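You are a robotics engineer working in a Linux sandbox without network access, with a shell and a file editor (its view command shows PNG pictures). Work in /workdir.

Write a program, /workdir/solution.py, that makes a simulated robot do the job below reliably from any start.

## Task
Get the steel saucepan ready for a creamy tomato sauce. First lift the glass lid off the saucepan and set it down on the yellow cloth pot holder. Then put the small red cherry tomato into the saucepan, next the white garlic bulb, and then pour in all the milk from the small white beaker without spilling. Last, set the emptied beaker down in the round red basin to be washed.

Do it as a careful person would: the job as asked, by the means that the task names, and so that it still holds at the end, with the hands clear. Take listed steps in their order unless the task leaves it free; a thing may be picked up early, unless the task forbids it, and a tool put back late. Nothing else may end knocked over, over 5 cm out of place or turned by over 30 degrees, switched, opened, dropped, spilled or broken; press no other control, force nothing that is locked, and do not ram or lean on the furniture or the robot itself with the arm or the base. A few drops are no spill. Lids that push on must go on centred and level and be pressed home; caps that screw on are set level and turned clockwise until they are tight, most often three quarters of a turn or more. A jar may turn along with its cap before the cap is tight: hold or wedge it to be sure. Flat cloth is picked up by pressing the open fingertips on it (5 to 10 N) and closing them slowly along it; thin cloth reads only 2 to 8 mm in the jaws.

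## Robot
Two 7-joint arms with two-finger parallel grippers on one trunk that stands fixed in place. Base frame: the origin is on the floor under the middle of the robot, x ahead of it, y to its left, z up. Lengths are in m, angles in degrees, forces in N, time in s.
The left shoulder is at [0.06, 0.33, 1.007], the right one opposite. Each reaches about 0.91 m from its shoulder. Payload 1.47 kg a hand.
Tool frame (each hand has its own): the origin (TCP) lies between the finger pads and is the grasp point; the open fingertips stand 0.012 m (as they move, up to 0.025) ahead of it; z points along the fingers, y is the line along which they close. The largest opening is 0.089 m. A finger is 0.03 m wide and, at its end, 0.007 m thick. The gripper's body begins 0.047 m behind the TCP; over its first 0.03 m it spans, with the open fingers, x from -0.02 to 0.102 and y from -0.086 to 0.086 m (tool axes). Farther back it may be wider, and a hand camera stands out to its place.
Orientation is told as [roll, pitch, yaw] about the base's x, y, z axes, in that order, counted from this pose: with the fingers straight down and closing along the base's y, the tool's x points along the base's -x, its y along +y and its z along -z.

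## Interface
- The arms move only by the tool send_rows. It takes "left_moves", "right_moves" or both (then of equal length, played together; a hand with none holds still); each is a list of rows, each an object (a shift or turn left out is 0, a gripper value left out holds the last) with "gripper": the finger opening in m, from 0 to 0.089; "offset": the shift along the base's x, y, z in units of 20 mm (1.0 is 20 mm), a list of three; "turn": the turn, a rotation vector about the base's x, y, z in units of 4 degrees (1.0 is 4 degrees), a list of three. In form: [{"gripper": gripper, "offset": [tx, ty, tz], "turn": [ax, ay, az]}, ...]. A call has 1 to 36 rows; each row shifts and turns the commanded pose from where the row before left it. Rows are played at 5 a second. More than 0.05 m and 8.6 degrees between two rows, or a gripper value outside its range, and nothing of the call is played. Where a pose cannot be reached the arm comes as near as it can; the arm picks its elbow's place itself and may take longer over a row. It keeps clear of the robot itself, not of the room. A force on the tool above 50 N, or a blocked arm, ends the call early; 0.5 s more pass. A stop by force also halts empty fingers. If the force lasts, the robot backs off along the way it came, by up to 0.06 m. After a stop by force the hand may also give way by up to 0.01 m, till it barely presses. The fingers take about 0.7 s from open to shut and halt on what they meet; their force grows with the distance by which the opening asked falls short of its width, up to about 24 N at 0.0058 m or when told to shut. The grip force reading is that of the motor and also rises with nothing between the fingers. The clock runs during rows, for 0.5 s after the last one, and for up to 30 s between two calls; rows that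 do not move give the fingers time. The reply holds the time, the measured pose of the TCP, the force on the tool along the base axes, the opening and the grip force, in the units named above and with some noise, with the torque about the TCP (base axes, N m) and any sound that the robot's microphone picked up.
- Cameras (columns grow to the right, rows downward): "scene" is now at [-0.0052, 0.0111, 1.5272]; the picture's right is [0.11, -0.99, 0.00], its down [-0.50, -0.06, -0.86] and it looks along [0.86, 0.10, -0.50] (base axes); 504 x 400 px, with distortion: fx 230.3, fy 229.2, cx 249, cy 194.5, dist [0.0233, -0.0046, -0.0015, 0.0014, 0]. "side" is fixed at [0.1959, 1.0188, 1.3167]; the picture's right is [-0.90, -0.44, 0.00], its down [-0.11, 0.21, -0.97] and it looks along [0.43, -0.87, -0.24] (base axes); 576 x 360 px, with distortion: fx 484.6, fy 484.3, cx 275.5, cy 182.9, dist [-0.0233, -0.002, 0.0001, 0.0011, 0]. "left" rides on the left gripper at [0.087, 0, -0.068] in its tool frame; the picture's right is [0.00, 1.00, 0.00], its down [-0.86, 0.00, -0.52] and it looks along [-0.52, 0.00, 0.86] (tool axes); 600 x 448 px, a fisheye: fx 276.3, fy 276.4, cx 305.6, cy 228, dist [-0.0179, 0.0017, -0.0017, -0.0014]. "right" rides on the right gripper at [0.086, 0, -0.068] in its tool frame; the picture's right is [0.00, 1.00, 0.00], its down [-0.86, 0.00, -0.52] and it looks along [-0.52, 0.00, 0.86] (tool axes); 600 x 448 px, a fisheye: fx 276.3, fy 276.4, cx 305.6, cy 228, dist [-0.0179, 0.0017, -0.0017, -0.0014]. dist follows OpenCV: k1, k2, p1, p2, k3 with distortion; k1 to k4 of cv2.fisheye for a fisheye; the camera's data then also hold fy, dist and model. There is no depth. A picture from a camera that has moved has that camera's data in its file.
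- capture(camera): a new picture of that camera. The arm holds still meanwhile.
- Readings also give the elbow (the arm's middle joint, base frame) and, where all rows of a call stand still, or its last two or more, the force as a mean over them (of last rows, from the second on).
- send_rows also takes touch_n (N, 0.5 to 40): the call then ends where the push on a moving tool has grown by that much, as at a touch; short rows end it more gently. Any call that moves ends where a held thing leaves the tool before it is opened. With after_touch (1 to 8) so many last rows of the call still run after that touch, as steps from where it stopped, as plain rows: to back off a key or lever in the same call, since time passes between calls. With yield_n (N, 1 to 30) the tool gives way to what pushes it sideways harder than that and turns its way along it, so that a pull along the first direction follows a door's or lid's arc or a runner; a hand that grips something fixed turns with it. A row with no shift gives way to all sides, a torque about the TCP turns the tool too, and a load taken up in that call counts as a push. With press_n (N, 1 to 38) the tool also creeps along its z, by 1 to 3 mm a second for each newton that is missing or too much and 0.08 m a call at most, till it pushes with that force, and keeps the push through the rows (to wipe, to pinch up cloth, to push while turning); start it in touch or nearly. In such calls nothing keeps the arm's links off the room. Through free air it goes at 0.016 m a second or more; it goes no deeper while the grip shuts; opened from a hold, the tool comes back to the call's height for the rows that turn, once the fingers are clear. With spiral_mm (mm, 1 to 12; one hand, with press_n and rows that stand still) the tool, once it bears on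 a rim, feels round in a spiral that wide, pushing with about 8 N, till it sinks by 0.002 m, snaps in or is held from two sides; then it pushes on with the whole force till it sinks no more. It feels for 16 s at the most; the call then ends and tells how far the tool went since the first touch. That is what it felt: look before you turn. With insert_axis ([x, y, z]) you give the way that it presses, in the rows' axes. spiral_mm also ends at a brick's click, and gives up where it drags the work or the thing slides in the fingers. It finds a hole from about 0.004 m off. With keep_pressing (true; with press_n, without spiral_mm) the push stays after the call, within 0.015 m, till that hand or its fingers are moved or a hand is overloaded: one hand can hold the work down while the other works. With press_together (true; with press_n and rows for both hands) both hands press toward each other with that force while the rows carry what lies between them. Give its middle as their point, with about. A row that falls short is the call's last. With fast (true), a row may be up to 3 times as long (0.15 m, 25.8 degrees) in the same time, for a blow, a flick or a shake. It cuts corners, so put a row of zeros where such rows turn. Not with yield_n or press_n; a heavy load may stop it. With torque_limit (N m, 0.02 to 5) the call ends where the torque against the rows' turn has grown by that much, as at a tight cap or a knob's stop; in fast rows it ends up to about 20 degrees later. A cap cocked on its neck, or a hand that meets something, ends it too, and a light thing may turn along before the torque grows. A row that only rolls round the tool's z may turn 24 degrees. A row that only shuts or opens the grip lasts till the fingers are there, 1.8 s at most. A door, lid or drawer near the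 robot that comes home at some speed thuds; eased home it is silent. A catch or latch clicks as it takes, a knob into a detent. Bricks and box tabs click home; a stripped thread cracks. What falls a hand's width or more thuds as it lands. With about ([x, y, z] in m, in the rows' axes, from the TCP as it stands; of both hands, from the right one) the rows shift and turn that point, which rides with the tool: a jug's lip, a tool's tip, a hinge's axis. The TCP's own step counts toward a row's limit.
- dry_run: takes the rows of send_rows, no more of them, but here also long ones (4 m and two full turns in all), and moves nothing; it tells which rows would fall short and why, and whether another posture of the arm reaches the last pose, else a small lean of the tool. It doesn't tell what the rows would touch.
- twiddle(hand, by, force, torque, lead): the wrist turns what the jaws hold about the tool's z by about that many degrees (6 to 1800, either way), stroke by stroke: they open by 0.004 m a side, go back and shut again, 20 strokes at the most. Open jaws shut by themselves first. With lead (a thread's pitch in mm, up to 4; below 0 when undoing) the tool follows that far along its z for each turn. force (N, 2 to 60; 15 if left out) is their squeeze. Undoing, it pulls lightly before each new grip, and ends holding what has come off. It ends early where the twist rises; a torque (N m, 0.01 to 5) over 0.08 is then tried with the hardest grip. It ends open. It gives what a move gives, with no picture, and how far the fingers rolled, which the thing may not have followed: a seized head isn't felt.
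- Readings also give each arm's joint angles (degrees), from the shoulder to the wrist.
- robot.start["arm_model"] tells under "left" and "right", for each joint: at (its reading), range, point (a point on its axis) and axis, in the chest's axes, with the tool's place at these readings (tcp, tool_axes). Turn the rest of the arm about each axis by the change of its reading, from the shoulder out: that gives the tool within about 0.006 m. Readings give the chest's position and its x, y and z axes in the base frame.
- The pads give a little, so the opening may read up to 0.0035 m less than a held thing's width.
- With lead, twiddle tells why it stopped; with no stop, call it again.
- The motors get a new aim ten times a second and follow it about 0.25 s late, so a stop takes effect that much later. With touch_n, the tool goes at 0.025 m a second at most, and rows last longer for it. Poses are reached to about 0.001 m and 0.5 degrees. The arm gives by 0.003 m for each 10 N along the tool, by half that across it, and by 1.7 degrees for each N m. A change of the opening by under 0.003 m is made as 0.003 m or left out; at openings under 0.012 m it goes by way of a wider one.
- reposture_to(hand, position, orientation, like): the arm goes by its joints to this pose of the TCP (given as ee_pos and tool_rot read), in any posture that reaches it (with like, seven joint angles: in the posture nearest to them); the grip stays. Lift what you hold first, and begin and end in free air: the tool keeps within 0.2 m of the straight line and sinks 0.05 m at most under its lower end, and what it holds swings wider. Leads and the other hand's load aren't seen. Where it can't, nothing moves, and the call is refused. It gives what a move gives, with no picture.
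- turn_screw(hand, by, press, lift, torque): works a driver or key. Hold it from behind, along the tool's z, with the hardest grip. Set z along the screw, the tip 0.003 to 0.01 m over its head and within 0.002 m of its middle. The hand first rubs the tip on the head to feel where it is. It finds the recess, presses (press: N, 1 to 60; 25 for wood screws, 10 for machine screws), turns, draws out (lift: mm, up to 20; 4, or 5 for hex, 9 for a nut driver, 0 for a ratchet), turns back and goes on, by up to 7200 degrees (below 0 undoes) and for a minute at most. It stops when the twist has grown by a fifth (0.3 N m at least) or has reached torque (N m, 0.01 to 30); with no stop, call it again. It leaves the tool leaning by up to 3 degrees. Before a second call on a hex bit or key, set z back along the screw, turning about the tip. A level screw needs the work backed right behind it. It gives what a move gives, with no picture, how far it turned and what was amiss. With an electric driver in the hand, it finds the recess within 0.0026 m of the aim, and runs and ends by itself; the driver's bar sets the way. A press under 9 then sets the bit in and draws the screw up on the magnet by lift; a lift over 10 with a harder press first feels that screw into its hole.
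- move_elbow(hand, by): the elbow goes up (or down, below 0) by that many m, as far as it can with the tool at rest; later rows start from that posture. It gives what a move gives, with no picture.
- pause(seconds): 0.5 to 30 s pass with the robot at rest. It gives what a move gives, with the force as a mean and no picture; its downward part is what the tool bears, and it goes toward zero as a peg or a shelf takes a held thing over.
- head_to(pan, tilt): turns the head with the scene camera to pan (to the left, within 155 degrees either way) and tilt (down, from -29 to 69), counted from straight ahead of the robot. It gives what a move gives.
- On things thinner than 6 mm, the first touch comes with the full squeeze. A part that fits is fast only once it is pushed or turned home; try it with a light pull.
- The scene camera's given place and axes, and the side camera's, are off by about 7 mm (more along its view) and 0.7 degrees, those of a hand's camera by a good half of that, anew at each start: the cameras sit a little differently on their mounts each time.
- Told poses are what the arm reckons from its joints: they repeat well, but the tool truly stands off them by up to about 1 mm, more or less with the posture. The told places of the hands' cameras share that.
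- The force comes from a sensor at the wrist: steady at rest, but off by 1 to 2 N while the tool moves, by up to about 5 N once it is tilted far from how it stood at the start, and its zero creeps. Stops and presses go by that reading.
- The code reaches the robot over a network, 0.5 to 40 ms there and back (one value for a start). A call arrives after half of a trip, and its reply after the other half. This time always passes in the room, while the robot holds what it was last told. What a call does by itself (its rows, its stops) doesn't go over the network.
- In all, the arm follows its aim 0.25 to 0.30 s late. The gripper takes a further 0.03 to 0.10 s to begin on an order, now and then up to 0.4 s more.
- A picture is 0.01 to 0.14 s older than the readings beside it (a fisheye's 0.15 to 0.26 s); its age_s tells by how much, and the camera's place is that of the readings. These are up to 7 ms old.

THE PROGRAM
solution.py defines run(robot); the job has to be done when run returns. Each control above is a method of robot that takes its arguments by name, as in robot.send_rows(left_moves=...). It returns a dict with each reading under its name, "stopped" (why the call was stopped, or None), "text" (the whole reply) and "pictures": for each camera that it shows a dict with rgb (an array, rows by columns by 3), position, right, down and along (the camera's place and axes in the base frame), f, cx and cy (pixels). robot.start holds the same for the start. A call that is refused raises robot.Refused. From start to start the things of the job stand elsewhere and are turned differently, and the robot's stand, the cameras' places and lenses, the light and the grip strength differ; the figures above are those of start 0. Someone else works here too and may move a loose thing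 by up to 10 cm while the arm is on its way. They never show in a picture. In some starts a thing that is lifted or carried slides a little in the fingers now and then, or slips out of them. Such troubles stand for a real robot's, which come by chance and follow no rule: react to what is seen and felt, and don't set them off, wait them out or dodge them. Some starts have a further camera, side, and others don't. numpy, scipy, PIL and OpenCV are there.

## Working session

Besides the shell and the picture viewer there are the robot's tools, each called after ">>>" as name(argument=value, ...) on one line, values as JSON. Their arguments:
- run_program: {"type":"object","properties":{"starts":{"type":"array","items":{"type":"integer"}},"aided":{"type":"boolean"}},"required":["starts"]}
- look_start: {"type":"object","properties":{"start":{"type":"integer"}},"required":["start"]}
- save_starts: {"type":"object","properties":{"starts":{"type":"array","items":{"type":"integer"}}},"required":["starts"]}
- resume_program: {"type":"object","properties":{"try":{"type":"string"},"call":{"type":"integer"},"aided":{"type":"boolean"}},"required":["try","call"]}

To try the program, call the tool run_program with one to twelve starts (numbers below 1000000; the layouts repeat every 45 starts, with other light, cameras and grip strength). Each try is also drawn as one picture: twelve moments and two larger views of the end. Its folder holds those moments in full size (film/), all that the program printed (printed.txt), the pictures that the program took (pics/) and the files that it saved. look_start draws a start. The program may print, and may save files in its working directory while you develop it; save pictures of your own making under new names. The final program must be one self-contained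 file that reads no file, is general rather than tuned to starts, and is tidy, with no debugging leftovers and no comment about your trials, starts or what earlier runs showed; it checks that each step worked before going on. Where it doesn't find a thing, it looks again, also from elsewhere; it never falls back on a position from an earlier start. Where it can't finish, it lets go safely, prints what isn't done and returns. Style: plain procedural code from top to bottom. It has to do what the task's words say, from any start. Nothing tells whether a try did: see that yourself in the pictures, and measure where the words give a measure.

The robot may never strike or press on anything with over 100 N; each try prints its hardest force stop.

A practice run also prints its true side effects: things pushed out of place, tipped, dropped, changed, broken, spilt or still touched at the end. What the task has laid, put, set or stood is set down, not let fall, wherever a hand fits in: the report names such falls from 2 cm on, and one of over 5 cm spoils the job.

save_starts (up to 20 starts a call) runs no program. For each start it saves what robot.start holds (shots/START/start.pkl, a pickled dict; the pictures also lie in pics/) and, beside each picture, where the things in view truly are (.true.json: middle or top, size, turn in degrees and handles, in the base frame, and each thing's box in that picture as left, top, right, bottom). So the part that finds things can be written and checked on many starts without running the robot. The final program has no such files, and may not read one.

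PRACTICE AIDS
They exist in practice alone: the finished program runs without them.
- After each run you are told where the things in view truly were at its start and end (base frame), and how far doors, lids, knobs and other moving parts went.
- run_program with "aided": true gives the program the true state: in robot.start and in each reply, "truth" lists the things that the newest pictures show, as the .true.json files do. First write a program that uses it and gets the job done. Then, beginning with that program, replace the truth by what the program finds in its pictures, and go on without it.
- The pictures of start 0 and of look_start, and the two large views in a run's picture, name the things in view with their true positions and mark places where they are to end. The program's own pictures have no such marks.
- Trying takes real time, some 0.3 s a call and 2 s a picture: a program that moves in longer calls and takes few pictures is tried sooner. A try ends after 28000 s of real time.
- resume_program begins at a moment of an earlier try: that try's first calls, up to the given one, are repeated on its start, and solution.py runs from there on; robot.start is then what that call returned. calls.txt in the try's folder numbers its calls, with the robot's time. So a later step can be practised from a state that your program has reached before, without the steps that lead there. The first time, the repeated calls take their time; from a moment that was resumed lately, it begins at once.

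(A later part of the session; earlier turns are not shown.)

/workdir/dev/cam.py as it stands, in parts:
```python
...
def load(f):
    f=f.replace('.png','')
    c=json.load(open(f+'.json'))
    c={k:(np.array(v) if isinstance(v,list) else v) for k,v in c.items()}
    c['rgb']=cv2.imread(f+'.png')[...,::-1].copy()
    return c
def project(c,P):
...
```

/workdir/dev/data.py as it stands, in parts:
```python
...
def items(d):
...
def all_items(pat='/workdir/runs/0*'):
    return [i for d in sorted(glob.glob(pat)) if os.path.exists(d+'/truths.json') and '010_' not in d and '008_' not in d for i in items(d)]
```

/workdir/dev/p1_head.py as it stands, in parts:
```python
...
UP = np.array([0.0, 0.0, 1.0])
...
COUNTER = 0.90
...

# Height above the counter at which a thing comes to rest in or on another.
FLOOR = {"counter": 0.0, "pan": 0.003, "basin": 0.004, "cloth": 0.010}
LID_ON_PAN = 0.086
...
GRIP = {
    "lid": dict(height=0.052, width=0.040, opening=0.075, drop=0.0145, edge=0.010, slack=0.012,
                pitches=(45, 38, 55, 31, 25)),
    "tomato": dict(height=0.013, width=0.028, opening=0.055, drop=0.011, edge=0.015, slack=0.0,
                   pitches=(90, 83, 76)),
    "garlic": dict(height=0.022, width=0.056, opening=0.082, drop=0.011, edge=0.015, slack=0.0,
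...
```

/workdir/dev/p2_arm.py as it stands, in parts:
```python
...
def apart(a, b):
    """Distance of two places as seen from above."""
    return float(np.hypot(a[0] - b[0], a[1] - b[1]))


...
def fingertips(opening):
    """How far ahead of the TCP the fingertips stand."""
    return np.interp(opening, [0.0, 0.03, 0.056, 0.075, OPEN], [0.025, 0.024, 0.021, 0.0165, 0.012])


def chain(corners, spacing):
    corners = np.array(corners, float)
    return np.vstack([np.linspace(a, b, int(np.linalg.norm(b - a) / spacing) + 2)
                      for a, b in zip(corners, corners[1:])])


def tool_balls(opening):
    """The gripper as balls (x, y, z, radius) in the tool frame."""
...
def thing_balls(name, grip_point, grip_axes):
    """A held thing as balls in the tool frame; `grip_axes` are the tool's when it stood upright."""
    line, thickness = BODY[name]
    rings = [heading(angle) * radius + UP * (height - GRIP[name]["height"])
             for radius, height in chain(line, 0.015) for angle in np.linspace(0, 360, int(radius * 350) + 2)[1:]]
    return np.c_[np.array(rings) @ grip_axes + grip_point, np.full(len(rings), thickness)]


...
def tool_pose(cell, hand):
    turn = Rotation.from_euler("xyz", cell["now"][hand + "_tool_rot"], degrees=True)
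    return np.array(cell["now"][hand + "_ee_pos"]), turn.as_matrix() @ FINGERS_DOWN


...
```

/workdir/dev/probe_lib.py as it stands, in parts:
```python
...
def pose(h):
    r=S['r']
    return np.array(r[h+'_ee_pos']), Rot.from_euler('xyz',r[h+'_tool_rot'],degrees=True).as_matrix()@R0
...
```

View /tmp/c1.png

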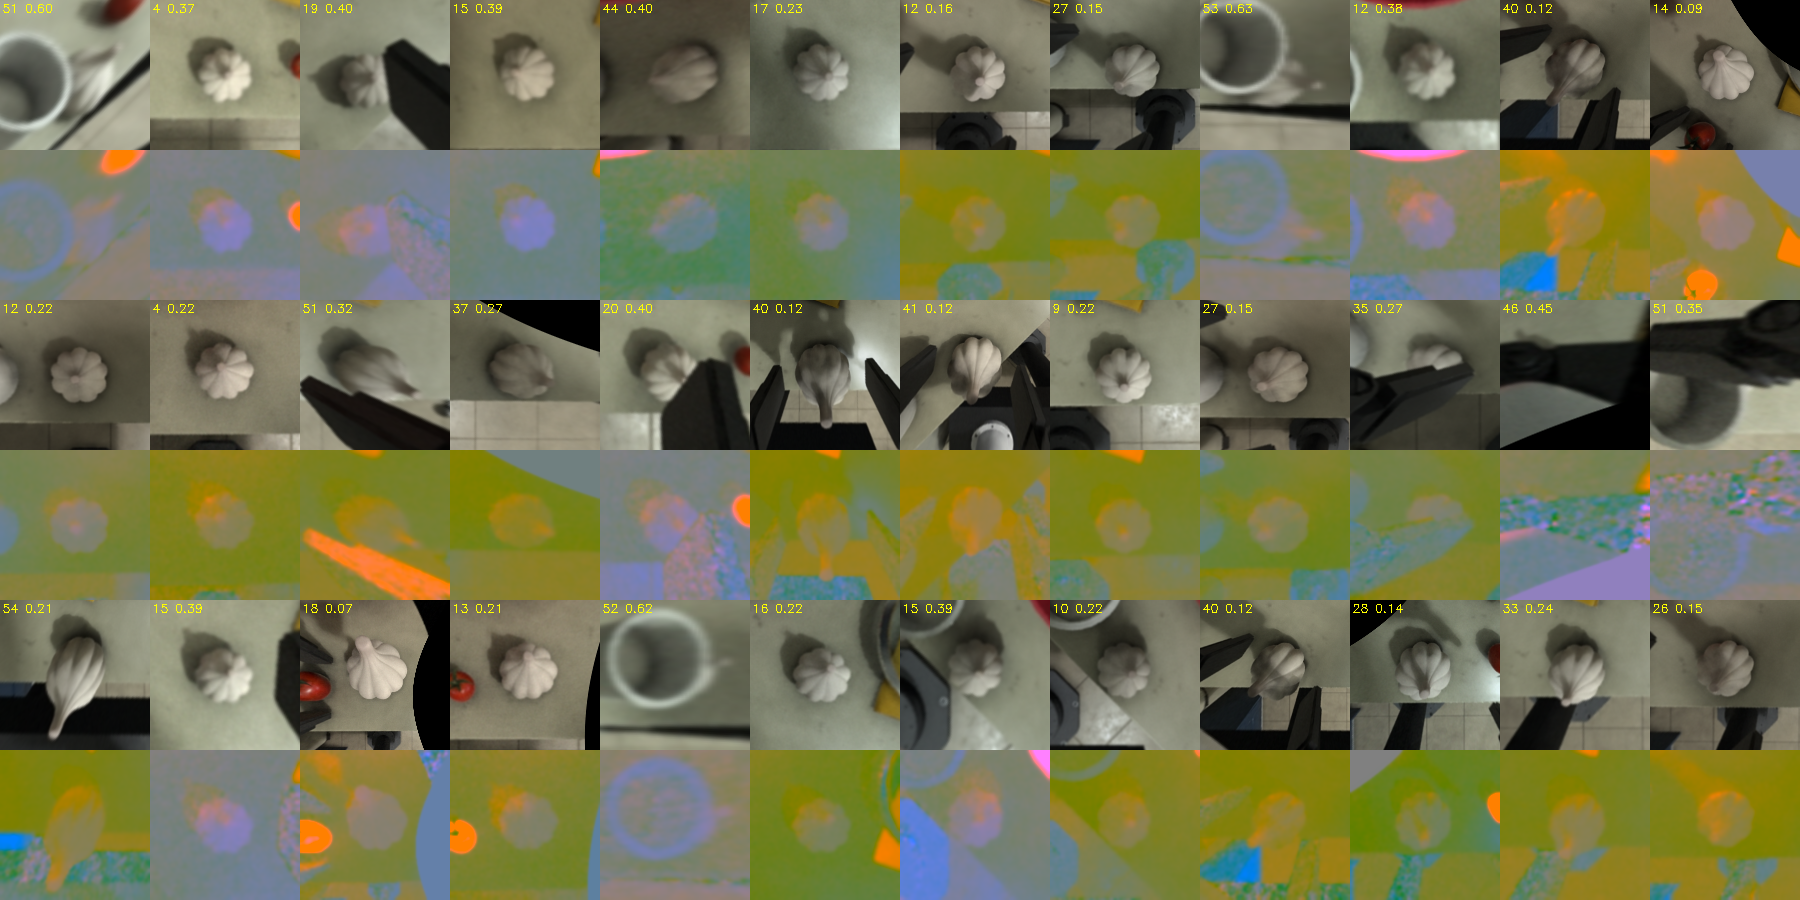

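View /tmp/c2.png

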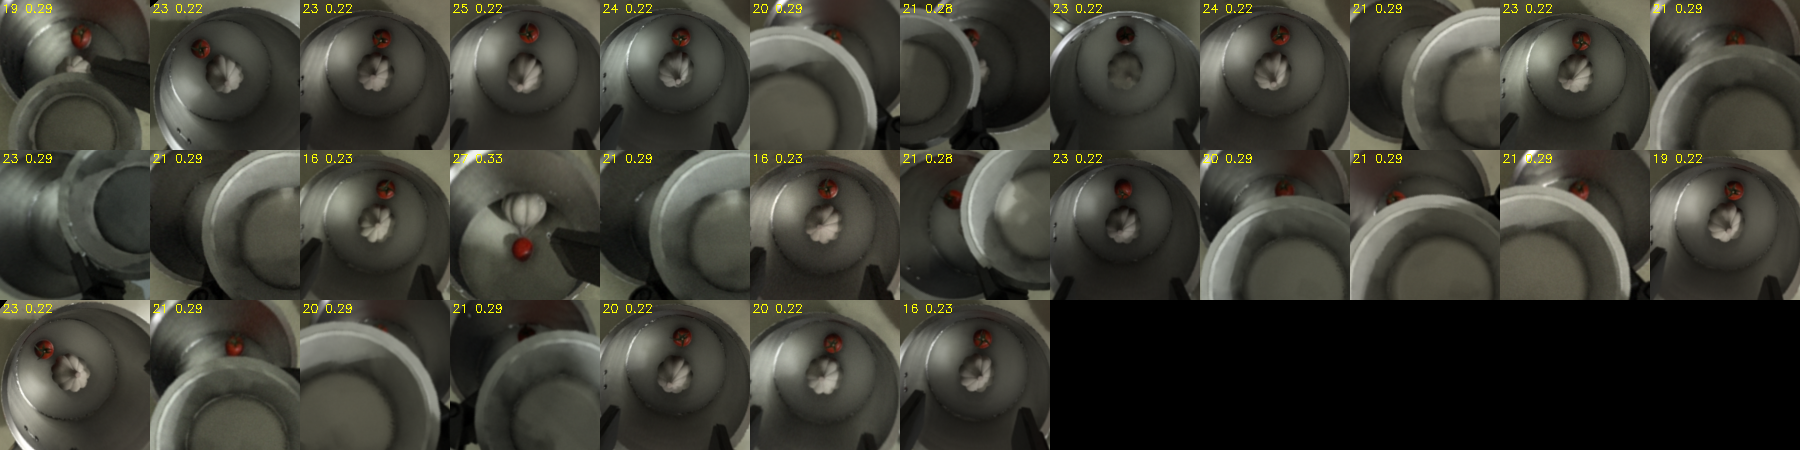

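```bash
cd /workdir; cat > /tmp/f.py <<'EOF'
import sys; sys.path.insert(0,'/workdir/dev')
from data import *
from cam import project
from scipy.spatial.transform import Rotation as R
FD=np.diag([-1.,1,-1])
I=[i for i in all_items('/workdir/runs/012*') if i['camera'] in('left','right')]
out=[]
for i in I[::6][:8]:
    c=load(i['file']); h=i['camera']; n=i['now']; p=np.array(n[h+'_ee_pos']); A=R.from_euler('xyz',n[h+'_tool_rot'],degrees=True).as_matrix()@FD
    print(h,np.round((c['position']-p)@A,4),np.round(c['along']@A,3),np.round(c['right']@A,3),c['f'],c['cx'],c['cy'],n[h+'_width'])
    k=4; im=cv2.resize((255*(c['rgb'][...,::-1]/255.)**.5).astype(np.uint8),None,fx=k,fy=k,interpolation=cv2.INTER_CUBIC); w=n[h+'_width']/2
    for s in(1,-1):
        for pts in ([(.015,s*w,-.025),(.015,s*w,.012),(-.015,s*w,.012),(-.015,s*w,-.025)],[(.015,s*w,.012),(.015,s*(w+.007),.012)]):
            uv=(project(c,np.array(pts)@A.T+p)+.5)*k
            cv2.polylines(im,[uv.astype(np.int32)],False,(0,255,0),1)
    uv=project(c,np.array([[0,-w,0],[0,w,0]])@A.T+p).astype(int)
    out.append(np.hstack([im[(uv[j,1]-60)*k:(uv[j,1]+55)*k,(uv[j,0]-55)*k:(uv[j,0]+55)*k] for j in(0,1)]))
cv2.imwrite('/tmp/c.png',np.vstack([np.hstack(out[k:k+2]) for k in range(0,4,2)]))
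EOF
python3 /tmp/f.py
```

```text
left [ 0.0867 -0.     -0.0673] [-0.517  0.002  0.856] [ 0.001  1.    -0.002] 276.3 305.6 228.0 0.089
left [ 0.0859 -0.0001 -0.0677] [-0.518  0.     0.855] [ 0.001  1.    -0.   ] 276.3 305.6 228.0 0.0888
left [ 0.0865 -0.0002 -0.0674] [-0.518  0.002  0.855] [ 0.001  1.    -0.001] 276.3 305.6 228.0 0.0888
left [ 0.0862  0.     -0.0677] [-0.519 -0.001  0.855] [0.001 1.    0.001] 276.3 305.6 228.0 0.0887
left [ 0.0867 -0.0004 -0.0671] [-0.519  0.001  0.855] [0.001 1.    0.   ] 276.3 305.6 228.0 0.0888
left [ 0.0859  0.0005 -0.0677] [-0.517 -0.001  0.856] [-0.001  1.     0.   ] 276.3 305.6 228.0 0.0889
left [ 0.0861 -0.0002 -0.0679] [-0.517 -0.001  0.856] [-0.     1.     0.001] 276.3 305.6 228.0 0.0887
left [ 0.0866  0.0004 -0.0672] [-0.518 -0.001  0.855] [-0.001  1.     0.001] 276.3 305.6 228.0 0.0889
```

View /tmp/c.png

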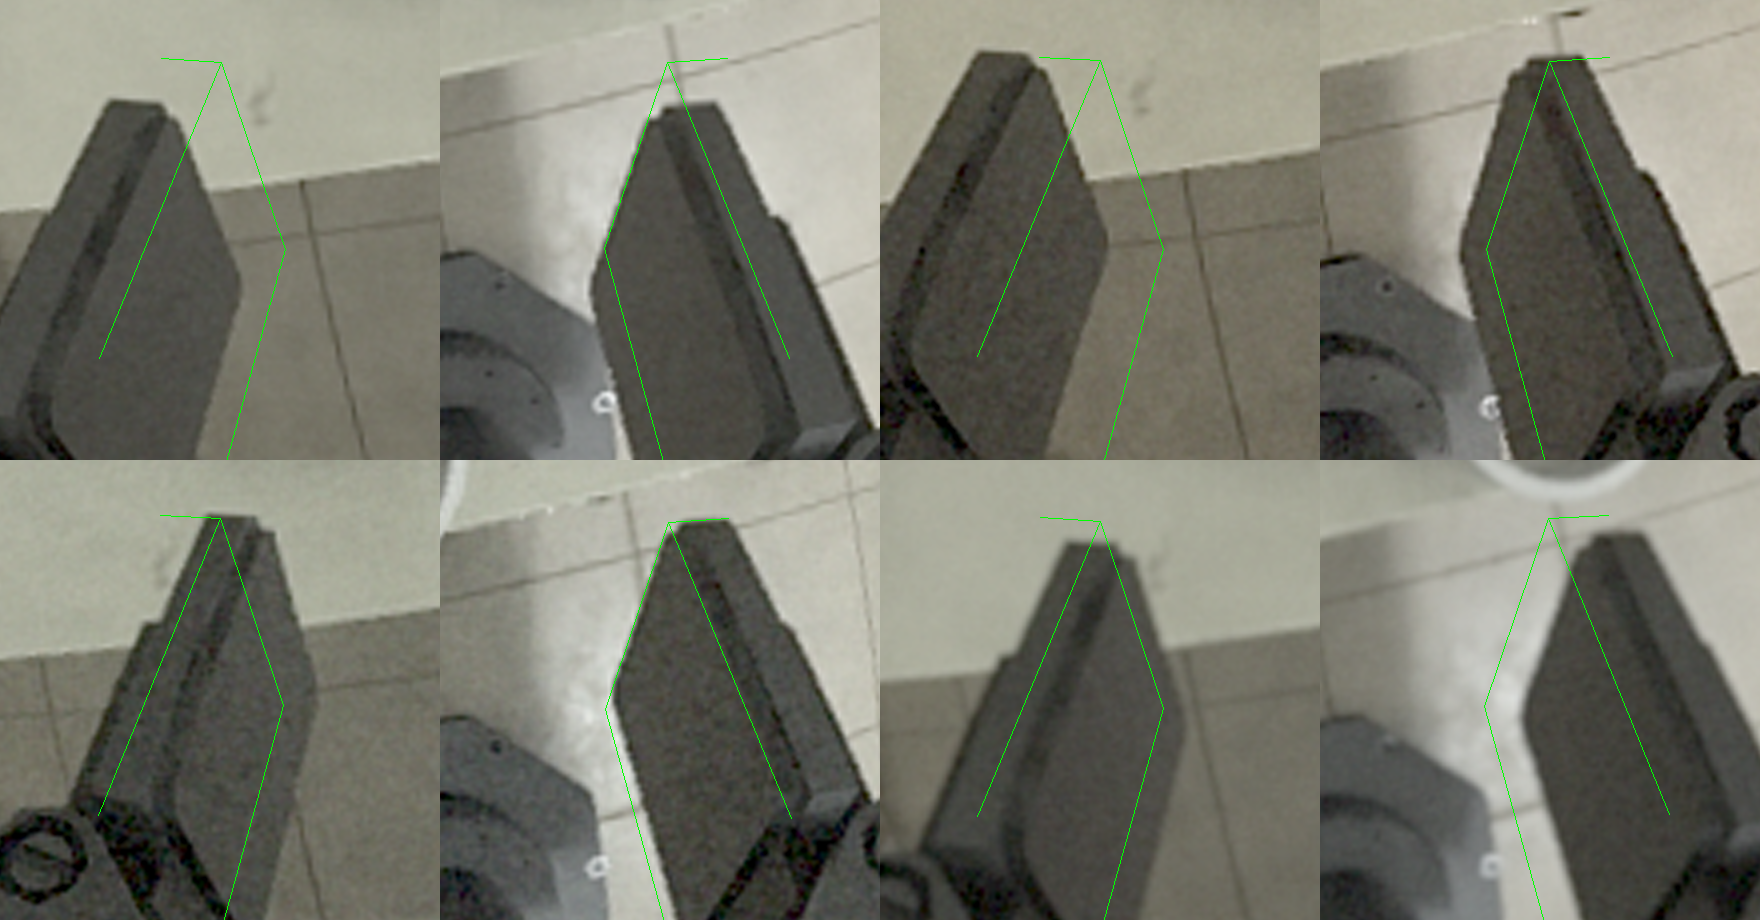

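```bash
cd /workdir; cat > dev/see_core.py <<'EOF'

# ---------------------------------------------------------------- reading pictures

def project(picture, points):
    """Where points of the base frame lie in a picture, as column + 1j * row."""
    axes = np.array([picture["right"], picture["down"], picture["along"]], np.float32)
    x, y, z = np.moveaxis((points - picture["position"]).astype(np.float32) @ axes.T, -1, 0)
    k, radius = np.float32(picture["dist"]), np.hypot(x, y) + np.float32(1e-9)
    if picture["model"] == "fisheye":
        angle = np.arctan2(radius, z)
    else:
        angle = np.minimum(radius / np.maximum(z, 1e-3), 2)
    scale = angle * (1 + angle ** 2 * (k[0] + k[1] * angle ** 2)) / radius
    return picture["f"] * scale * x + picture["cx"] + 1j * (picture["fy"] * scale * y + picture["cy"])


def pick(layer, pixels):
    """The values of a picture's layer at these pixels; beyond the border, those on it."""
    rows = np.clip(pixels.imag + 0.5, 0, layer.shape[0] - 1).astype(np.int32)
    return layer[rows, np.clip(pixels.real + 0.5, 0, layer.shape[1] - 1).astype(np.int32)]


def layers_of(rgb):
    """Brightness and colour on a log scale, and edges as a complex number: strength and twice the direction."""
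    logs = np.log(cv2.GaussianBlur(rgb.astype(np.float32), (0, 0), 0.9) + 10)
    light = logs.mean(axis=2)
    red, blue = (cv2.GaussianBlur(logs[..., channel] - logs[..., 1], (0, 0), 1.0) for channel in (0, 2))
    slopes = [cv2.Sobel(layer, cv2.CV_32F, 1, 0) + 1j * cv2.Sobel(layer, cv2.CV_32F, 0, 1) for layer in (light, red, blue)]
    edge = sum(slope ** 2 for slope in slopes) / (sum(abs(slope) ** 2 for slope in slopes) + 0.2 ** 2)
    clear = cv2.erode(np.pad(np.ones(light.shape, np.float32)[1:-1, 1:-1], 1), np.ones((3, 3)))
    return dict(light=light, red=red, blue=blue, edge=edge, clear=clear)


def mean_in_view(view, values, pixels):
    """The mean of values over those of their pixels that are in clear view, faded if these are few."""
    clear = pick(view["clear"], pixels)
    return (values * clear).sum(axis=-1) / np.maximum(clear.sum(axis=-1), 0.35 * clear.shape[-1])


def edge_along(view, lines):
    """How well edges of the picture follow these lines: 1 all along, 0 by chance, -1 across."""
    pixels = project(view, lines)
    middles, ways = (pixels[..., 1:] + pixels[..., :-1]) / 2, np.diff(pixels) + np.float32(1e-6)
    return mean_in_view(view, -(pick(view["edge"], middles) * ways.conj() / ways).real, middles)


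def circles(centres, radius, count=40):
    angles = np.linspace(0, 2 * np.pi, count + 1)
    return centres[:, None] + radius * np.column_stack([np.cos(angles), np.sin(angles), 0 * angles])


def climb(score, points, step, axes):
    """(score, point) of the best point, searching ever more finely along these axes around the best of `points`."""
    around = np.array(list(itertools.product((-1, 0, 1), repeat=len(axes)))) @ axes
    for keep in (40, 15, 5, 2):
        step /= 2
        points = (points[np.argsort(-score(points))[:keep], None] + step * around).reshape(-1, 3)
    scores = score(points)
    return scores.max(), points[scores.argmax()]


def camera_error(view, pose, opening):
    """(score, shift in the tool frame) of the camera against its told place, from where the fingers show."""
    pad, tip = opening / 2, fingertips(opening)
    outline = chain([(0.015, pad + 0.007, tip - 0.015), (0.015, pad + 0.007, tip), (0.015, pad + 0.002, tip),
                     (0.014, pad, tip - 0.001), (-0.014, pad, tip - 0.001), (-0.014, pad, tip - 0.025)], 0.002)
    fingers = np.array([outline, outline * (1, -1, 1)])

    def score(shifts):
        return edge_along(view, (fingers - shifts[:, None, None]) @ pose[1].T + pose[0]).mean(axis=1)

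    return climb(score, np.array(list(itertools.product(np.arange(-0.01, 0.0101, 0.001), repeat=3))), 0.001, np.eye(3))
EOF
cat > dev/cal.py <<'EOF'
import sys,time; sys.path.insert(0,'/workdir/dev')
from data import *
exec(''.join(open('/workdir/dev/'+f).read() for f in ['p1_head.py','p2_arm.py','see_core.py']))
def view_of(i):
    c=load(i['file']); c.update(layers_of(c['rgb'])); return c
def pose_of(i): return tool_pose(i,i['camera'])
if __name__=='__main__':
    I=[i for i in all_items() if i['camera'] in('left','right') and not i['held']]
    G={}
    for i in I: G.setdefault((i['run'],i['camera']),[]).append(i)
    C={}
    for k,its in G.items():
        r=[]
        for i in its:
            w=i['now'][i['camera']+'_width']
            if w>0.087: s,d=camera_error(view_of(i),pose_of(i),w); r.append([s,*d*1e3])
        if not r:
            for i in its[:4]: s,d=camera_error(view_of(i),pose_of(i),i['now'][i['camera']+'_width']); r.append([s,*d*1e3])
        r=np.array(r); C[k]=np.median(r[:,1:],0)/1e3
        print(k[0][-12:],k[1][0],len(r),'score %.2f-%.2f'%(r[:,0].min(),r[:,0].max()),np.round(np.median(r[:,1:],0),1),'spread',np.round(np.ptp(r[:,1:],axis=0),1))
    pickle.dump(C,open('/tmp/cal.pkl','wb')); print(np.mean(list(C.values()),0),np.std(list(C.values()),0))
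EOF
time python3 dev/cal.py
```

```text
s/007_start0 r 2 score 0.67-0.90 [-5.1 -0.1  4.8] spread [0.1 0.2 0.6]
/009_start14 l 4 score 0.32-0.87 [0.  0.2 1.8] spread [1.6 0.3 9. ]
/009_start22 r 4 score 0.31-0.89 [-1.   1.   2.2] spread [1.  0.8 9.1]
/009_start22 l 4 score 0.76-0.89 [-1.9  1.5  1.3] spread [0.7 0.4 0.3]
s/009_start4 l 4 score 0.39-0.88 [ 5.9  1.4 -5.4] spread [ 0.8  0.4 13.4]
s/009_start4 r 4 score 0.76-0.90 [-6.5  0.9  3.4] spread [0.9 0.5 1.1]
s/011_start1 r 4 score 0.71-0.89 [ 2.8 -4.4 -0.6] spread [0.5 0.5 0.4]
s/011_start1 l 4 score 0.27-0.88 [-3.1 -1.1  6.9] spread [ 6.1 10.  17.1]
/011_start10 r 4 score 0.28-0.90 [ 3.  -1.3  2.2] spread [7.9 7.3 9.3]
/011_start10 l 4 score 0.75-0.90 [-3.7 -0.7 -6.2] spread [1.5 0.4 1.2]
/011_start29 r 4 score 0.31-0.88 [-0.3 -0.   3.9] spread [11.4  9.7 12.6]
/011_start29 l 4 score 0.76-0.88 [-6.7  4.7  3.7] spread [0.9 0.4 1.2]
/011_start32 r 4 score 0.42-0.89 [-1.9 -2.  -3.2] spread [ 0.4  0.2 11.5]
/011_start32 l 4 score 0.80-0.89 [-4.8 -0.1  5.2] spread [0.5 0.5 0.6]
/011_start39 r 4 score 0.33-0.87 [ 0.  -2.3  4.7] spread [ 8.7 12.3 13.9]
/011_start39 l 4 score 0.05-0.87 [1.4 0.7 3.2] spread [7.7 9.9 7.6]
/011_start41 r 3 score 0.29-0.82 [-7.1  2.6  8.1] spread [12.  10.4  2.7]
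/011_start41 l 4 score 0.75-0.87 [ 2.3  0.1 -1.1] spread [0.7 0.6 1.1]
/011_start42 r 4 score 0.36-0.89 [-1.6 -1.8 -4.3] spread [ 0.7  0.3 14.7]
/011_start42 l 4 score 0.79-0.91 [ 0.  -0.5 -2.1] spread [1.4 0.2 0.9]
/011_start43 r 4 score 0.75-0.88 [-3.7 -2.2  5.3] spread [0.7 0.5 0.8]
/011_start43 l 4 score 0.30-0.89 [-2.6 -0.8  1.7] spread [11.4 10.9  9.4]
/011_start51 r 4 score 0.75-0.89 [0.6 1.6 2.5] spread [0.3 0.7 0.6]
/011_start51 l 4 score 0.30-0.90 [-2.9  1.7  8. ] spread [10.   8.4  1.2]
/011_start70 r 4 score 0.33-0.85 [4.3 1.5 3. ] spread [6.8 5.6 8.8]
/011_start70 l 4 score 0.10-0.88 [-4.9 -2.8  4.2] spread [11.1  3.4  2.6]
/011_start71 l 4 score 0.32-0.89 [-5.3  2.6  2.4] spread [13.7 11.7  7.9]
/011_start72 r 4 score 0.38-0.90 [-1.6  1.4 -2.8] spread [ 0.5  0.4 10.7]
012_start100 l 3 score 0.77-0.90 [0.7 3.7 6.1] spread [0.4 0.4 0.1]
012_start100 r 3 score 0.84-0.90 [ 0.1 -1.6  8.8] spread [0.2 0.4 0.7]
012_start101 l 3 score 0.81-0.91 [-2.8  5.4  2.4] spread [0.5 0.6 0.2]
012_start101 r 3 score 0.82-0.89 [-0.8  1.9 -1.8] spread [0.2 0.2 0.2]
012_start102 l 3 score 0.85-0.90 [ 4.2 -3.  -5.3] spread [0.2 0.3 1.2]
012_start102 r 3 score 0.82-0.86 [4.9 0.4 1.7] spread [0.4 0.4 0.7]
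012_start103 l 3 score 0.86-0.90 [ 1.2 -3.8  1.7] spread [0.4 0.2 0.4]
012_start103 r 3 score 0.85-0.90 [1.4 0.1 4.6] spread [0.2 0.2 0.2]
012_start104 l 3 score 0.85-0.91 [ 6.2  3.1 -0.8] spread [0.1 0.1 0.7]
012_start104 r 2 score 0.86-0.86 [-1.3  0.2  3.8] spread [0.2 0.1 0. ]
012_start105 l 3 score 0.88-0.91 [ 0.4 -6.   1. ] spread [0.2 0.1 0.2]
012_start105 r 3 score 0.83-0.88 [ 2.  -0.3 -4.5] spread [0.4 0.6 1.1]
012_start106 l 3 score 0.82-0.90 [-3.3 -0.9  3.1] spread [0.3 0.2 0.6]
012_start106 r 3 score 0.85-0.86 [-6.2  2.   3.3] spread [0.4 0.2 0.9]
012_start107 l 3 score 0.84-0.90 [-3.3  0.2  0.9] spread [0.4 0.1 0.9]
012_start107 r 3 score 0.83-0.89 [ 6.4 -1.3 -4.1] spread [0.7 0.3 0.3]
012_start116 l 3 score 0.81-0.89 [-3.6  2.5  6.2] spread [0.3 0.5 0.7]
012_start116 r 2 score 0.85-0.85 [-1.4  0.9  1.2] spread [0.6 1.7 0.1]
012_start117 l 2 score 0.87-0.89 [ 3.3  0.5 -2.7] spread [0.2 0.5 0.9]
012_start117 r 3 score 0.82-0.85 [-1.2  1.2 -2.8] spread [0.6 0.3 0.9]
012_start132 l 3 score 0.79-0.90 [2.1 3.  5. ] spread [0.2 0.2 0.7]
012_start132 r 3 score 0.85-0.86 [ 2.4 -5.6  2.6] spread [1.1 0.1 0.3]
012_start133 l 3 score 0.84-0.90 [-4.6  3.4  7.2] spread [0.4 0.6 0.3]
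012_start133 r 3 score 0.78-0.85 [ 10.9   2.  -10.8] spread [0.2 0.5 0.3]
[-0.00050962  0.00019171  0.00153245] [0.00378889 0.00235662 0.00411754]
real	0m42.373s
user	0m39.710s
sys	0m2.812s
```

```bash
cd /workdir
sed -i 's/np.arange(-0.01, 0.0101, 0.001), repeat=3))), 0.001,/np.linspace(-0.014, 0.014, 21), repeat=3))), 0.0014,/' dev/see_core.py
python3 - <<'EOF'
s=open('/workdir/dev/cal.py').read()
s=s.replace("r=np.array(r); C[k]=np.median(r[:,1:],0)/1e3","r=np.array(r); r=r[r[:,0]>r[:,0].max()-.08]; C[k]=np.median(r[:,1:],0)/1e3")
s=s.replace("        print(k[0]","        if r[:,0].max()<.8: print(k[0]")
open('/workdir/dev/cal.py','w').write(s)
EOF
python3 dev/cal.py
cat > /tmp/prof.py <<'EOF'
import sys; sys.path.insert(0,'/workdir/dev')
from cal import *
C=pickle.load(open('/tmp/cal.pkl','rb'))
I=[i for i in all_items() if i['camera'] in('left','right')]
spec={'pan':(0.097,np.arange(.074,.096,.001)),'lid':(0.014,np.arange(.072,.096,.001)),'knob':(0.056,np.arange(.012,.028,.001)),'beaker':(0.085,np.arange(.027,.044,.001)),'basin':(0.071,np.arange(.12,.137,.001))}
acc={}
for i in I[::2]:
    v=view_of(i); pose=pose_of(i); v['position']=v['position']+pose[1]@C[i['run'],i['camera']]
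    for n,(h,rs) in spec.items():
        t='lid' if n=='knob' else n
        if i['held']==t: continue
        if n=='pan' and apart(i['P']['pan'],i['P']['lid'])<.1: continue
        p=i['P'][t]+UP*h; d=p-v['position']; ang=np.degrees(np.arctan2(np.hypot(*d[:2]),-d[2]))
        if ang>38 or i['held'] in('beaker','lid'): continue
        for dz in(-.006,-.004,-.002,0,.002):
            acc.setdefault((n,dz),[]).append([edge_along(v,circles((p+UP*dz)[None],r,60))[0] for r in rs])
for (n,dz),a in acc.items():
    if dz==-.006: print(n,len(a),'\n      ',' '.join('%3.0f'%(r*1e3) for r in spec[n][1]))
    print('%6.3f'%dz,' '.join('%3.0f'%(100*x) for x in np.mean(a,0)))
EOF
python3 /tmp/prof.py
```

```text
[-0.00049135  0.000175    0.0015018 ] [0.00389726 0.00234131 0.00420117]
lid 52 
        72  73  74  75  76  77  78  79  80  81  82  83  84  85  86  87  88  89  90  91  92  93  94  95  96
-0.006  22  24  27  35  43  51  58  65  68  65  61  54  46  42  41  41  46  51  54  53  46  37  28  20  15
-0.004  24  26  32  38  44  54  63  69  68  65  59  52  44  38  37  40  48  54  56  51  41  30  20  14  11
-0.002  26  31  36  39  47  57  66  69  65  62  58  50  41  34  34  41  50  56  55  44  33  22  15  11   9
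 0.000  30  34  38  43  51  61  66  65  62  61  57  48  37  32  35  45  52  54  46  34  24  17  12  10   9
 0.002  33  37  41  48  56  61  62  60  60  61  55  42  34  34  40  48  50  44  35  26  19  14  12  10   9
knob 43 
        12  13  14  15  16  17  18  19  20  21  22  23  24  25  26  27
-0.006   7   8   8  11  15  20  31  47  54  52  43  31  19  10   5   4
-0.004   6   7   9  11  15  21  32  52  62  57  44  27  14   8   4   4
-0.002   6   7   9  11  16  23  36  57  67  58  40  22  10   5   4   3
 0.000   6   8   8  11  17  26  42  62  67  54  33  19  10   6   4   3
 0.002   9   8   9  11  19  32  49  62  61  46  30  17  10   6   4   3
beaker 62 
        27  28  29  30  31  32  33  34  35  36  37  38  39  40  41  42  43
-0.006  25  25  25  28  30  33  36  39  42  43  42  43  46  49  50  51  47
-0.004  23  23  24  26  29  31  35  40  45  48  47  44  42  46  52  54  51
-0.002  21  22  23  25  28  31  34  42  50  54  47  39  39  47  58  59  48
 0.000  20  21  22  24  27  30  35  47  57  53  42  36  42  56  61  54  38
 0.002  19  20  22  24  27  30  40  54  56  47  37  37  52  61  54  42  31
pan 31 
        74  75  76  77  78  79  80  81  82  83  84  85  86  87  88  89  90  91  92  93  94  95  96
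-0.006  10  13  19  25  30  36  38  41  39  29  15   7  10  32  51  56  48  28  11   3   1  -1  -2
-0.004  14  21  26  31  34  34  34  32  27  19  13  15  29  48  56  49  28  10   1   0  -2  -2  -2
-0.002  22  26  29  30  30  30  27  25  21  19  23  29  40  51  47  30  12   3  -1  -1  -1  -2  -2
 0.000  25  27  28  27  27  24  23  24  25  28  30  34  41  43  32  17   5  -0  -1  -1  -1  -2  -1
 0.002  26  27  25  23  24  24  26  28  29  30  29  32  35  31  19   9   2  -1  -1  -1  -1  -1  -1
basin 20 
       120 121 122 123 124 125 126 127 128 129 130 131 132 133 134 135 136 137
-0.006   2   2   4   8  13  18  24  31  40  50  60  69  76  80  81  79  73  66
-0.004   1   2   5   9  15  22  30  41  53  63  72  78  81  83  82  79  71  61
-0.002   1   3   6  12  20  30  41  55  66  75  79  82  84  84  82  76  65  52
 0.000   2   5   9  17  29  42  57  67  75  80  82  84  84  83  79  69  54  40
 0.002   5   9  17  26  42  57  68  75  81  82  83  84  82  79  70  57  42  29
```

```bash
cd /workdir; cat > /tmp/fit.py <<'EOF'
import sys; sys.path.insert(0,'/workdir/dev')
from cal import *
C=pickle.load(open('/tmp/cal.pkl','rb'))
I=[i for i in all_items() if i['camera'] in('left','right')]
spec={'pan':(0.093,[(.081,-.003),(.088,0)]),'lid':(0.011,[(.079,0),(.0895,0)]),'knob':(0.054,[(.02,0)]),'beaker':(0.085,[(.035,0),(.0408,0)]),'basin':(0.071,[(.1315,0)])}
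acc={}
g=np.array(list(itertools.product(np.arange(-.008,.0081,.002),repeat=3)))
for i in I:
    v=None
    for n,(h,rs) in spec.items():
        t='lid' if n=='knob' else n
        if i['held'] in(t,'beaker','lid'): continue
        if n=='pan' and apart(i['P']['pan'],i['P']['lid'])<.1: continue
        cam=np.array(json.load(open(i['file'][:-4]+'.json'))['position'])
        p=i['P'][t]+UP*h; d=p-cam; ang=np.degrees(np.arctan2(np.hypot(*d[:2]),-d[2]))
        if ang>35: continue
        if v is None: v=view_of(i); pose=pose_of(i); v['position']=v['position']+pose[1]@C[i['run'],i['camera']]
        s,q=climb(lambda c:np.mean([edge_along(v,circles(c+UP*dz,r,60)) for r,dz in rs],0),p+g,.002,np.eye(3))
        if s>.45: acc.setdefault((n,round(np.linalg.norm(d)*12)/12),[]).append([s,*((q-p)*1e3),*((q-p)@pose[1]*1e3)])
for k in sorted(acc):
    a=np.array(acc[k]); print('%s %.2f'%k,len(a),'s %.2f'%a[:,0].mean(),'mean',np.round(np.median(a[:,1:4],0),1),'sd',np.round(a[:,1:4].std(0),1),'tool',np.round(np.median(a[:,4:],0),1))
EOF
python3 /tmp/fit.py
```

```text
basin 0.17 16 s 0.79 mean [ 1.6 -0.5  0.3] sd [1.4 2.  1.4] tool [0.6 0.5 0.9]
basin 0.33 15 s 0.97 mean [ 0.6  0.6 -0.2] sd [1.6 1.7 1.3] tool [ 0.2 -0.9  0.6]
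basin 0.42 6 s 0.98 mean [ 0.5  0.4 -0.7] sd [1.  1.3 2.1] tool [ 0.1 -0.2  0.7]
beaker 0.08 30 s 0.83 mean [ 0.6  0.1 -0.4] sd [0.4 1.  0.5] tool [0.3 0.1 1. ]
beaker 0.17 33 s 0.86 mean [0.2 0.  0.8] sd [0.8 1.  1.5] tool [ 0.8  0.  -0.1]
beaker 0.25 2 s 0.52 mean [ 1.9  1.2 -2.4] sd [0.1 0.8 3.1] tool [-0.4  0.8  3. ]
beaker 0.33 35 s 0.82 mean [1.5 1.  1.6] sd [1.9 2.2 3.5] tool [ 1.3 -0.7 -0.2]
beaker 0.42 3 s 0.85 mean [-1.  -0.4  1.4] sd [0.9 1.6 2.1] tool [ 1.3  0.2 -0.7]
knob 0.08 15 s 0.97 mean [0.5 0.9 0. ] sd [0.7 1.2 1.2] tool [ 0.6 -0.4  0.6]
knob 0.17 33 s 0.92 mean [0.1 0.4 0.6] sd [0.7 1.4 2.1] tool [ 0.7 -0.   0.2]
knob 0.25 15 s 0.97 mean [0.  0.3 2.1] sd [0.8 1.1 1.9] tool [ 2.2 -0.4 -0.8]
knob 0.33 11 s 0.83 mean [-1.5 -1.   2.8] sd [2.2 1.7 4.2] tool [ 0.5  1.7 -3.2]
lid 0.17 35 s 0.67 mean [ 0.8  1.  -0.6] sd [0.8 1.4 1. ] tool [0.4 0.1 1.4]
lid 0.25 40 s 0.78 mean [0.1 0.1 0.1] sd [1.9 1.8 3. ] tool [0.8 0.2 0.7]
lid 0.33 15 s 0.83 mean [-0.2  0.4 -0.4] sd [1.  1.7 2.4] tool [-0.7 -1.   0.3]
pan 0.17 60 s 0.61 mean [ 1.5  0.1 -0.2] sd [0.9 1.  1.2] tool [ 1.5 -0.2  0.6]
pan 0.25 1 s 0.69 mean [-3.   0.5  1.7] sd [0. 0. 0.] tool [ 0.5 -2.7 -2.1]
```

```bash
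cd /workdir
cat > dev/see_things.py <<'EOF'


def share_of(view, layer, points):
    """The mean of a layer at these points."""
    pixels = project(view, points)
    return mean_in_view(view, pick(view[layer], pixels), pixels)


def outlines(view, centres, radius, count=24):
    """The circles that balls around these centres show to the camera."""
    sight = centres - view["position"]
    across = np.cross(sight, view["down"])
    axes = np.stack([across, np.cross(sight, across)], axis=1)
    return centres[:, None] + circles(np.zeros((1, 3)), radius, count)[..., :2] @ (
        axes / np.linalg.norm(axes, axis=2, keepdims=True))


def likeness(view, name, feet):
    """How much the picture looks as if the thing stood at each of these places, from 0 to 1."""
    def ring(layer, radius, height):
        return share_of(view, layer, circles(feet + height * UP, radius, 20))

    def around(layer, radius):
        return share_of(view, layer, outlines(view, feet + GRIP[name]["height"] * UP, radius, 16))

    def silhouette(radius):
        return edge_along(view, outlines(view, feet + GRIP[name]["height"] * UP, radius))

    if name == "cloth":
        return sum(ring("yellow", radius, 0.01) for radius in (0.025, 0.045, 0.06, 0.075, 0.09, 0.102)) / 4 - ring("yellow", 0.125, 0.01)
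    if name == "tomato":
        return around("red", 0.009) * (1 - around("red", 0.021)) * (0.5 + 0.5 * silhouette(0.0145))
    if name == "garlic":
        ribs = -(edge_along(view, circles(feet + 0.038 * UP, 0.012, 24)) + edge_along(view, circles(feet + 0.034 * UP, 0.018, 24))) / 2
        tint = np.clip((around("tint", 0.02) - around("tint", 0.033)) / 0.15, -1, 1)
        return np.stack([ribs,tint,silhouette(0.024),silhouette(0.027),around("red", 0.02)]) if view.get('parts') else (ribs + tint + silhouette(0.026)) / 3 * (1 - around("red", 0.02))
    rims = np.mean([edge_along(view, circles(feet + height * UP, radius)) for radius, height in RIMS[name]], axis=0)
    return rims * ring("red", 0.12, 0.065) if name == "basin" else rims
EOF
python3 - <<'EOF'
s=open('/workdir/dev/see_core.py').read()
a=s.index('def layers_of'); b=s.index('def mean_in_view')
s=s[:a]+'''def layers_of(rgb):
    """Colour classes, the tint that tells white from the greenish counter, and edges (strength and twice the angle)."""
    logs = np.log(cv2.GaussianBlur(rgb.astype(np.float32), (0, 0), 0.9) + 10)
    red, blue = (cv2.GaussianBlur(logs[..., channel] - logs[..., 1], (0, 0), 1.0) for channel in (0, 2))
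    slopes = [cv2.Sobel(layer, cv2.CV_32F, 1, 0) + 1j * cv2.Sobel(layer, cv2.CV_32F, 0, 1)
              for layer in (logs.mean(axis=2), red, blue)]
    clear = cv2.circle(np.zeros_like(red), (rgb.shape[1] // 2, rgb.shape[0] // 2), rgb.shape[1] // 2 - 8, 1, -1)
    clear[[0, -1]] = 0
    return dict(red=np.clip((red - 0.35) / 0.25, 0, 1), yellow=np.clip((-blue - 0.45) / 0.25, 0, 1) * (red < 0.5),
                blue=np.clip((blue - red - 0.2) / 0.2, 0, 1), tint=red + blue, clear=clear,
                edge=sum(slope ** 2 for slope in slopes) / (sum(abs(slope) ** 2 for slope in slopes) + 0.2 ** 2))


def blank_out(view, points):
    """Leave the part of the picture that these points span out of account."""
    pixels = project(view, points)
    hull = cv2.convexHull(np.column_stack([pixels.real, pixels.imag]).astype(np.int32))
    cv2.fillConvexPoly(view["clear"], hull, 0)
    cv2.polylines(view["clear"], [hull], True, 0, 20)


'''+s[b:]
open('/workdir/dev/see_core.py','w').write(s)
s=open('/workdir/dev/p1_head.py').read()
s=s.replace('''# Height above the counter at which''','''# Circles (radius, height) that show as edges in a picture.
RIMS = {
    "pan": [(0.081, 0.090), (0.088, 0.093)],
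    "basin": [(0.1315, 0.071)],
    "beaker": [(0.035, 0.085), (0.0408, 0.085)],
    "lid": [(0.079, 0.011), (0.0895, 0.011), (0.02, 0.054)],
}

# Height above the counter at which''')
open('/workdir/dev/p1_head.py','w').write(s)
EOF
cat > dev/evalsee.py <<'EOF'
import sys,time; sys.path.insert(0,'/workdir/dev')
from cal import *
exec(open('/workdir/dev/see_things.py').read()); exec(open('/workdir/dev/p4_plan.py').read())
C=pickle.load(open('/tmp/cal.pkl','rb'))
def full_view(i):
    v=view_of(i); pose=pose_of(i); v['position']=v['position']+pose[1]@C[i['run'],i['camera']]
    b=tool_balls(i['now'][i['camera']+'_width'])[:,:3]; pts=b@pose[1].T+pose[0]
    for part in ((b[:,1]>0.01)&(b[:,2]>-0.05)),((b[:,1]<-0.01)&(b[:,2]>-0.05)),((b[:,2]<-0.04)&(b[:,2]>-0.08)&(b[:,0]<0.05)): blank_out(v,pts[part])
    if i['held'] and i['held']!='lid':
        n=i['held']; blank_out(v,thing_balls(n,i['P'][n]+UP*GRIP[n]['height'],np.eye(3))[:,:3]) if n=='beaker' else blank_out(v,outlines(v,(i['P'][n]+UP*GRIP[n]['height'])[None],GRIP[n]['width']/2)[0])
    return v
def grid(i,name,step):
    a=np.cross(UP,i['inward']); D,S=np.meshgrid(np.arange(0,.5,step),np.arange(-.6,.5,step))
    G=(i['edge']+D.reshape(-1,1))*i['inward']+S.reshape(-1,1)*a+UP*COUNTER
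    for sup in('cloth','basin','pan'):
        if name in GRIP: G[np.hypot(*(G-i['P'][sup])[:,:2].T)<.08,2]=COUNTER+(LID_ON_PAN if (name,sup)==('lid','pan') else FLOOR[sup])
    return G
if __name__=='__main__':
    I=[i for i in all_items() if i['camera'] in('left','right')]
    names=sys.argv[1].split(','); k0,k1=int(sys.argv[2]),int(sys.argv[3]); R=[]
    for i in I[k0::k1]:
        v=full_view(i)
        for n in names:
            if i['held']==n: continue
            p=i['P'][n]; G=grid(i,n,.004 if n!='cloth' else .008); d=G+UP*.05-v['position']
            G=G[(np.hypot(d[:,0],d[:,1])<-d[:,2]*1.75)]
            far=np.hypot(*(G-p)[:,:2].T); f=lambda q:likeness(v,n,q); lim=.03 if n in GRIP else .06
            st,qt=climb(f,G[far<.012],.004,np.eye(3)[:2]) if (far<.012).any() else (0,p)
            sf,qf=climb(f,G[far>lim],.004,np.eye(3)[:2])
            d=p+UP*(RIMS[n][0][1] if n in RIMS else .015)-v['position']
            R.append(dict(name=n,file=i['file'],held=i['held'],st=st,err=qt-p,sf=sf,qf=qf,off=apart(qf,p),ang=np.degrees(np.arctan2(np.hypot(*d[:2]),-d[2])),dist=np.linalg.norm(d),d=d,inpan=apart(p,i['P']['pan'])<.08 and n!='pan',
               vis=float(pick(v['clear'],project(v,circles((p+UP*(RIMS[n][0][1] if n in RIMS else .015))[None],RIMS[n][0][0] if n in RIMS else dict(cloth=.06,tomato=.015,garlic=.026)[n]))).mean())))
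    for n in names: pickle.dump([r for r in R if r['name']==n],open(f'/tmp/ev_{n}.pkl','wb'))
EOF
cat > dev/evalrep.py <<'EOF'
import sys,pickle,numpy as np
for n in sys.argv[1].split(','):
    R=pickle.load(open(f'/tmp/ev_{n}.pkl','rb')); print('==',n,len(R),'false top',np.round(sorted([r['sf'] for r in R])[::-1][:8],2),'median %.2f'%np.median([r['sf'] for r in R]))
    for lab,c in [('<25',lambda r:r['ang']<25 and r['vis']>.85 and not r['inpan']),('25-42',lambda r:25<=r['ang']<42 and r['vis']>.85 and not r['inpan']),('42-58',lambda r:42<=r['ang']<58 and r['vis']>.85 and not r['inpan']),('part',lambda r:r['ang']<42 and .3<r['vis']<=.85 and not r['inpan']),('onpan',lambda r:r['ang']<35 and r['vis']>.5 and r['inpan'])]:
        a=[r for r in R if c(r)]
        if a: s=np.array([r['st'] for r in a]); e=np.array([np.hypot(*r['err'][:2]) for r in a])*1e3; b=np.mean([r['err'][:2]@r['d'][:2]/np.hypot(*r['d'][:2]) for r in a])*1e3; print('  %-6s n%3d score min %.2f p10 %.2f med %.2f | err med %.1f p90 %.1f max %.1f radial %.1f'%(lab,len(a),s.min(),np.percentile(s,10),np.median(s),np.median(e),np.percentile(e,90),e.max(),b))
EOF
(time python3 dev/evalsee.py pan,lid,basin,cloth 0 2) 2>&1 | grep -v "^$\|user\|sys" & (time python3 dev/evalsee.py beaker,tomato,garlic 0 2) 2>&1 | grep -v "^$\|user\|sys"; wait; python3 dev/evalrep.py pan,lid,basin,cloth,beaker,tomato,garlic
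```

```text
real	3m1.746s
real	3m26.159s
== pan 213 false top [0.72 0.71 0.7  0.69 0.69 0.68 0.67 0.67] median 0.51
  <25    n 11 score min 0.69 p10 0.70 med 0.73 | err med 3.0 p90 5.3 max 7.3 radial 0.1
  25-42  n 21 score min 0.69 p10 0.71 med 0.75 | err med 3.3 p90 6.0 max 7.7 radial 1.8
  42-58  n 19 score min 0.60 p10 0.72 med 0.76 | err med 6.7 p90 10.6 max 12.7 radial 1.9
  part   n 50 score min 0.63 p10 0.69 med 0.76 | err med 2.2 p90 3.8 max 7.2 radial -0.4
== lid 206 false top [0.56 0.55 0.52 0.51 0.51 0.51 0.49 0.49] median 0.38
  42-58  n 10 score min 0.71 p10 0.71 med 0.75 | err med 2.7 p90 4.9 max 5.0 radial -0.2
  part   n 19 score min 0.33 p10 0.54 med 0.75 | err med 1.6 p90 3.4 max 3.9 radial -0.4
  onpan  n 27 score min 0.72 p10 0.78 med 0.84 | err med 1.1 p90 3.9 max 4.1 radial 0.1
== basin 213 false top [0.45 0.43 0.43 0.42 0.41 0.39 0.37 0.36] median 0.16
  <25    n  5 score min 0.88 p10 0.89 med 0.90 | err med 1.3 p90 2.8 max 3.0 radial -0.5
  25-42  n 11 score min 0.83 p10 0.84 med 0.89 | err med 2.5 p90 3.4 max 3.7 radial -0.4
  42-58  n 31 score min 0.76 p10 0.80 med 0.87 | err med 4.8 p90 10.5 max 12.3 radial -4.8
  part   n 17 score min 0.61 p10 0.78 med 0.83 | err med 2.5 p90 4.3 max 5.5 radial 0.1
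== cloth 213 false top [0.92 0.92 0.9  0.89 0.89 0.87 0.86 0.86] median 0.49
  <25    n 10 score min 0.64 p10 0.68 med 0.76 | err med 8.4 p90 12.5 max 14.8 radial -2.2
  25-42  n 24 score min 0.63 p10 0.91 med 0.96 | err med 5.8 p90 12.6 max 15.4 radial -3.5
  42-58  n 21 score min 0.00 p10 0.62 med 0.71 | err med 8.3 p90 14.2 max 17.0 radial -6.4
  part   n 13 score min 0.47 p10 0.49 med 0.62 | err med 5.9 p90 11.0 max 13.9 radial 1.4
== beaker 198 false top [0.8  0.79 0.76 0.76 0.76 0.74 0.74 0.74] median 0.57
  <25    n 32 score min 0.81 p10 0.82 med 0.87 | err med 1.3 p90 2.8 max 3.2 radial -0.0
  25-42  n 14 score min 0.72 p10 0.73 med 0.79 | err med 1.5 p90 4.6 max 5.2 radial -0.9
  42-58  n 18 score min 0.74 p10 0.77 med 0.90 | err med 3.6 p90 7.4 max 8.3 radial -2.6
  part   n 14 score min 0.69 p10 0.78 med 0.85 | err med 1.8 p90 2.4 max 3.2 radial -0.1
== tomato 205 false top [0.64 0.61 0.57 0.56 0.54 0.52 0.5  0.5 ] median 0.29
  <25    n 31 score min 0.61 p10 0.75 med 0.83 | err med 1.9 p90 4.0 max 4.4 radial 0.9
  25-42  n 21 score min 0.01 p10 0.61 med 0.74 | err med 2.5 p90 7.3 max 15.4 radial -3.0
  42-58  n 15 score min 0.00 p10 0.00 med 0.48 | err med 4.8 p90 13.3 max 16.1 radial -2.3
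  part   n  1 score min 0.68 p10 0.68 med 0.68 | err med 1.1 p90 1.1 max 1.1 radial 0.9
  onpan  n 27 score min 0.22 p10 0.60 med 0.72 | err med 2.4 p90 5.0 max 9.9 radial 2.4
== garlic 206 false top [0.63 0.62 0.6  0.6  0.6  0.59 0.59 0.59] median 0.50
  <25    n 33 score min 0.34 p10 0.39 med 0.45 | err med 2.8 p90 5.1 max 5.9 radial -2.0
  25-42  n 33 score min 0.19 p10 0.28 med 0.37 | err med 7.5 p90 10.3 max 13.0 radial -7.2
  42-58  n 33 score min 0.00 p10 0.00 med 0.31 | err med 8.3 p90 13.5 max 15.0 radial -6.8
  part   n  5 score min 0.40 p10 0.40 med 0.41 | err med 7.6 p90 12.3 max 13.9 radial -3.8
  onpan  n  8 score min 0.19 p10 0.25 med 0.31 | err med 4.0 p90 6.4 max 9.1 radial -2.7
```

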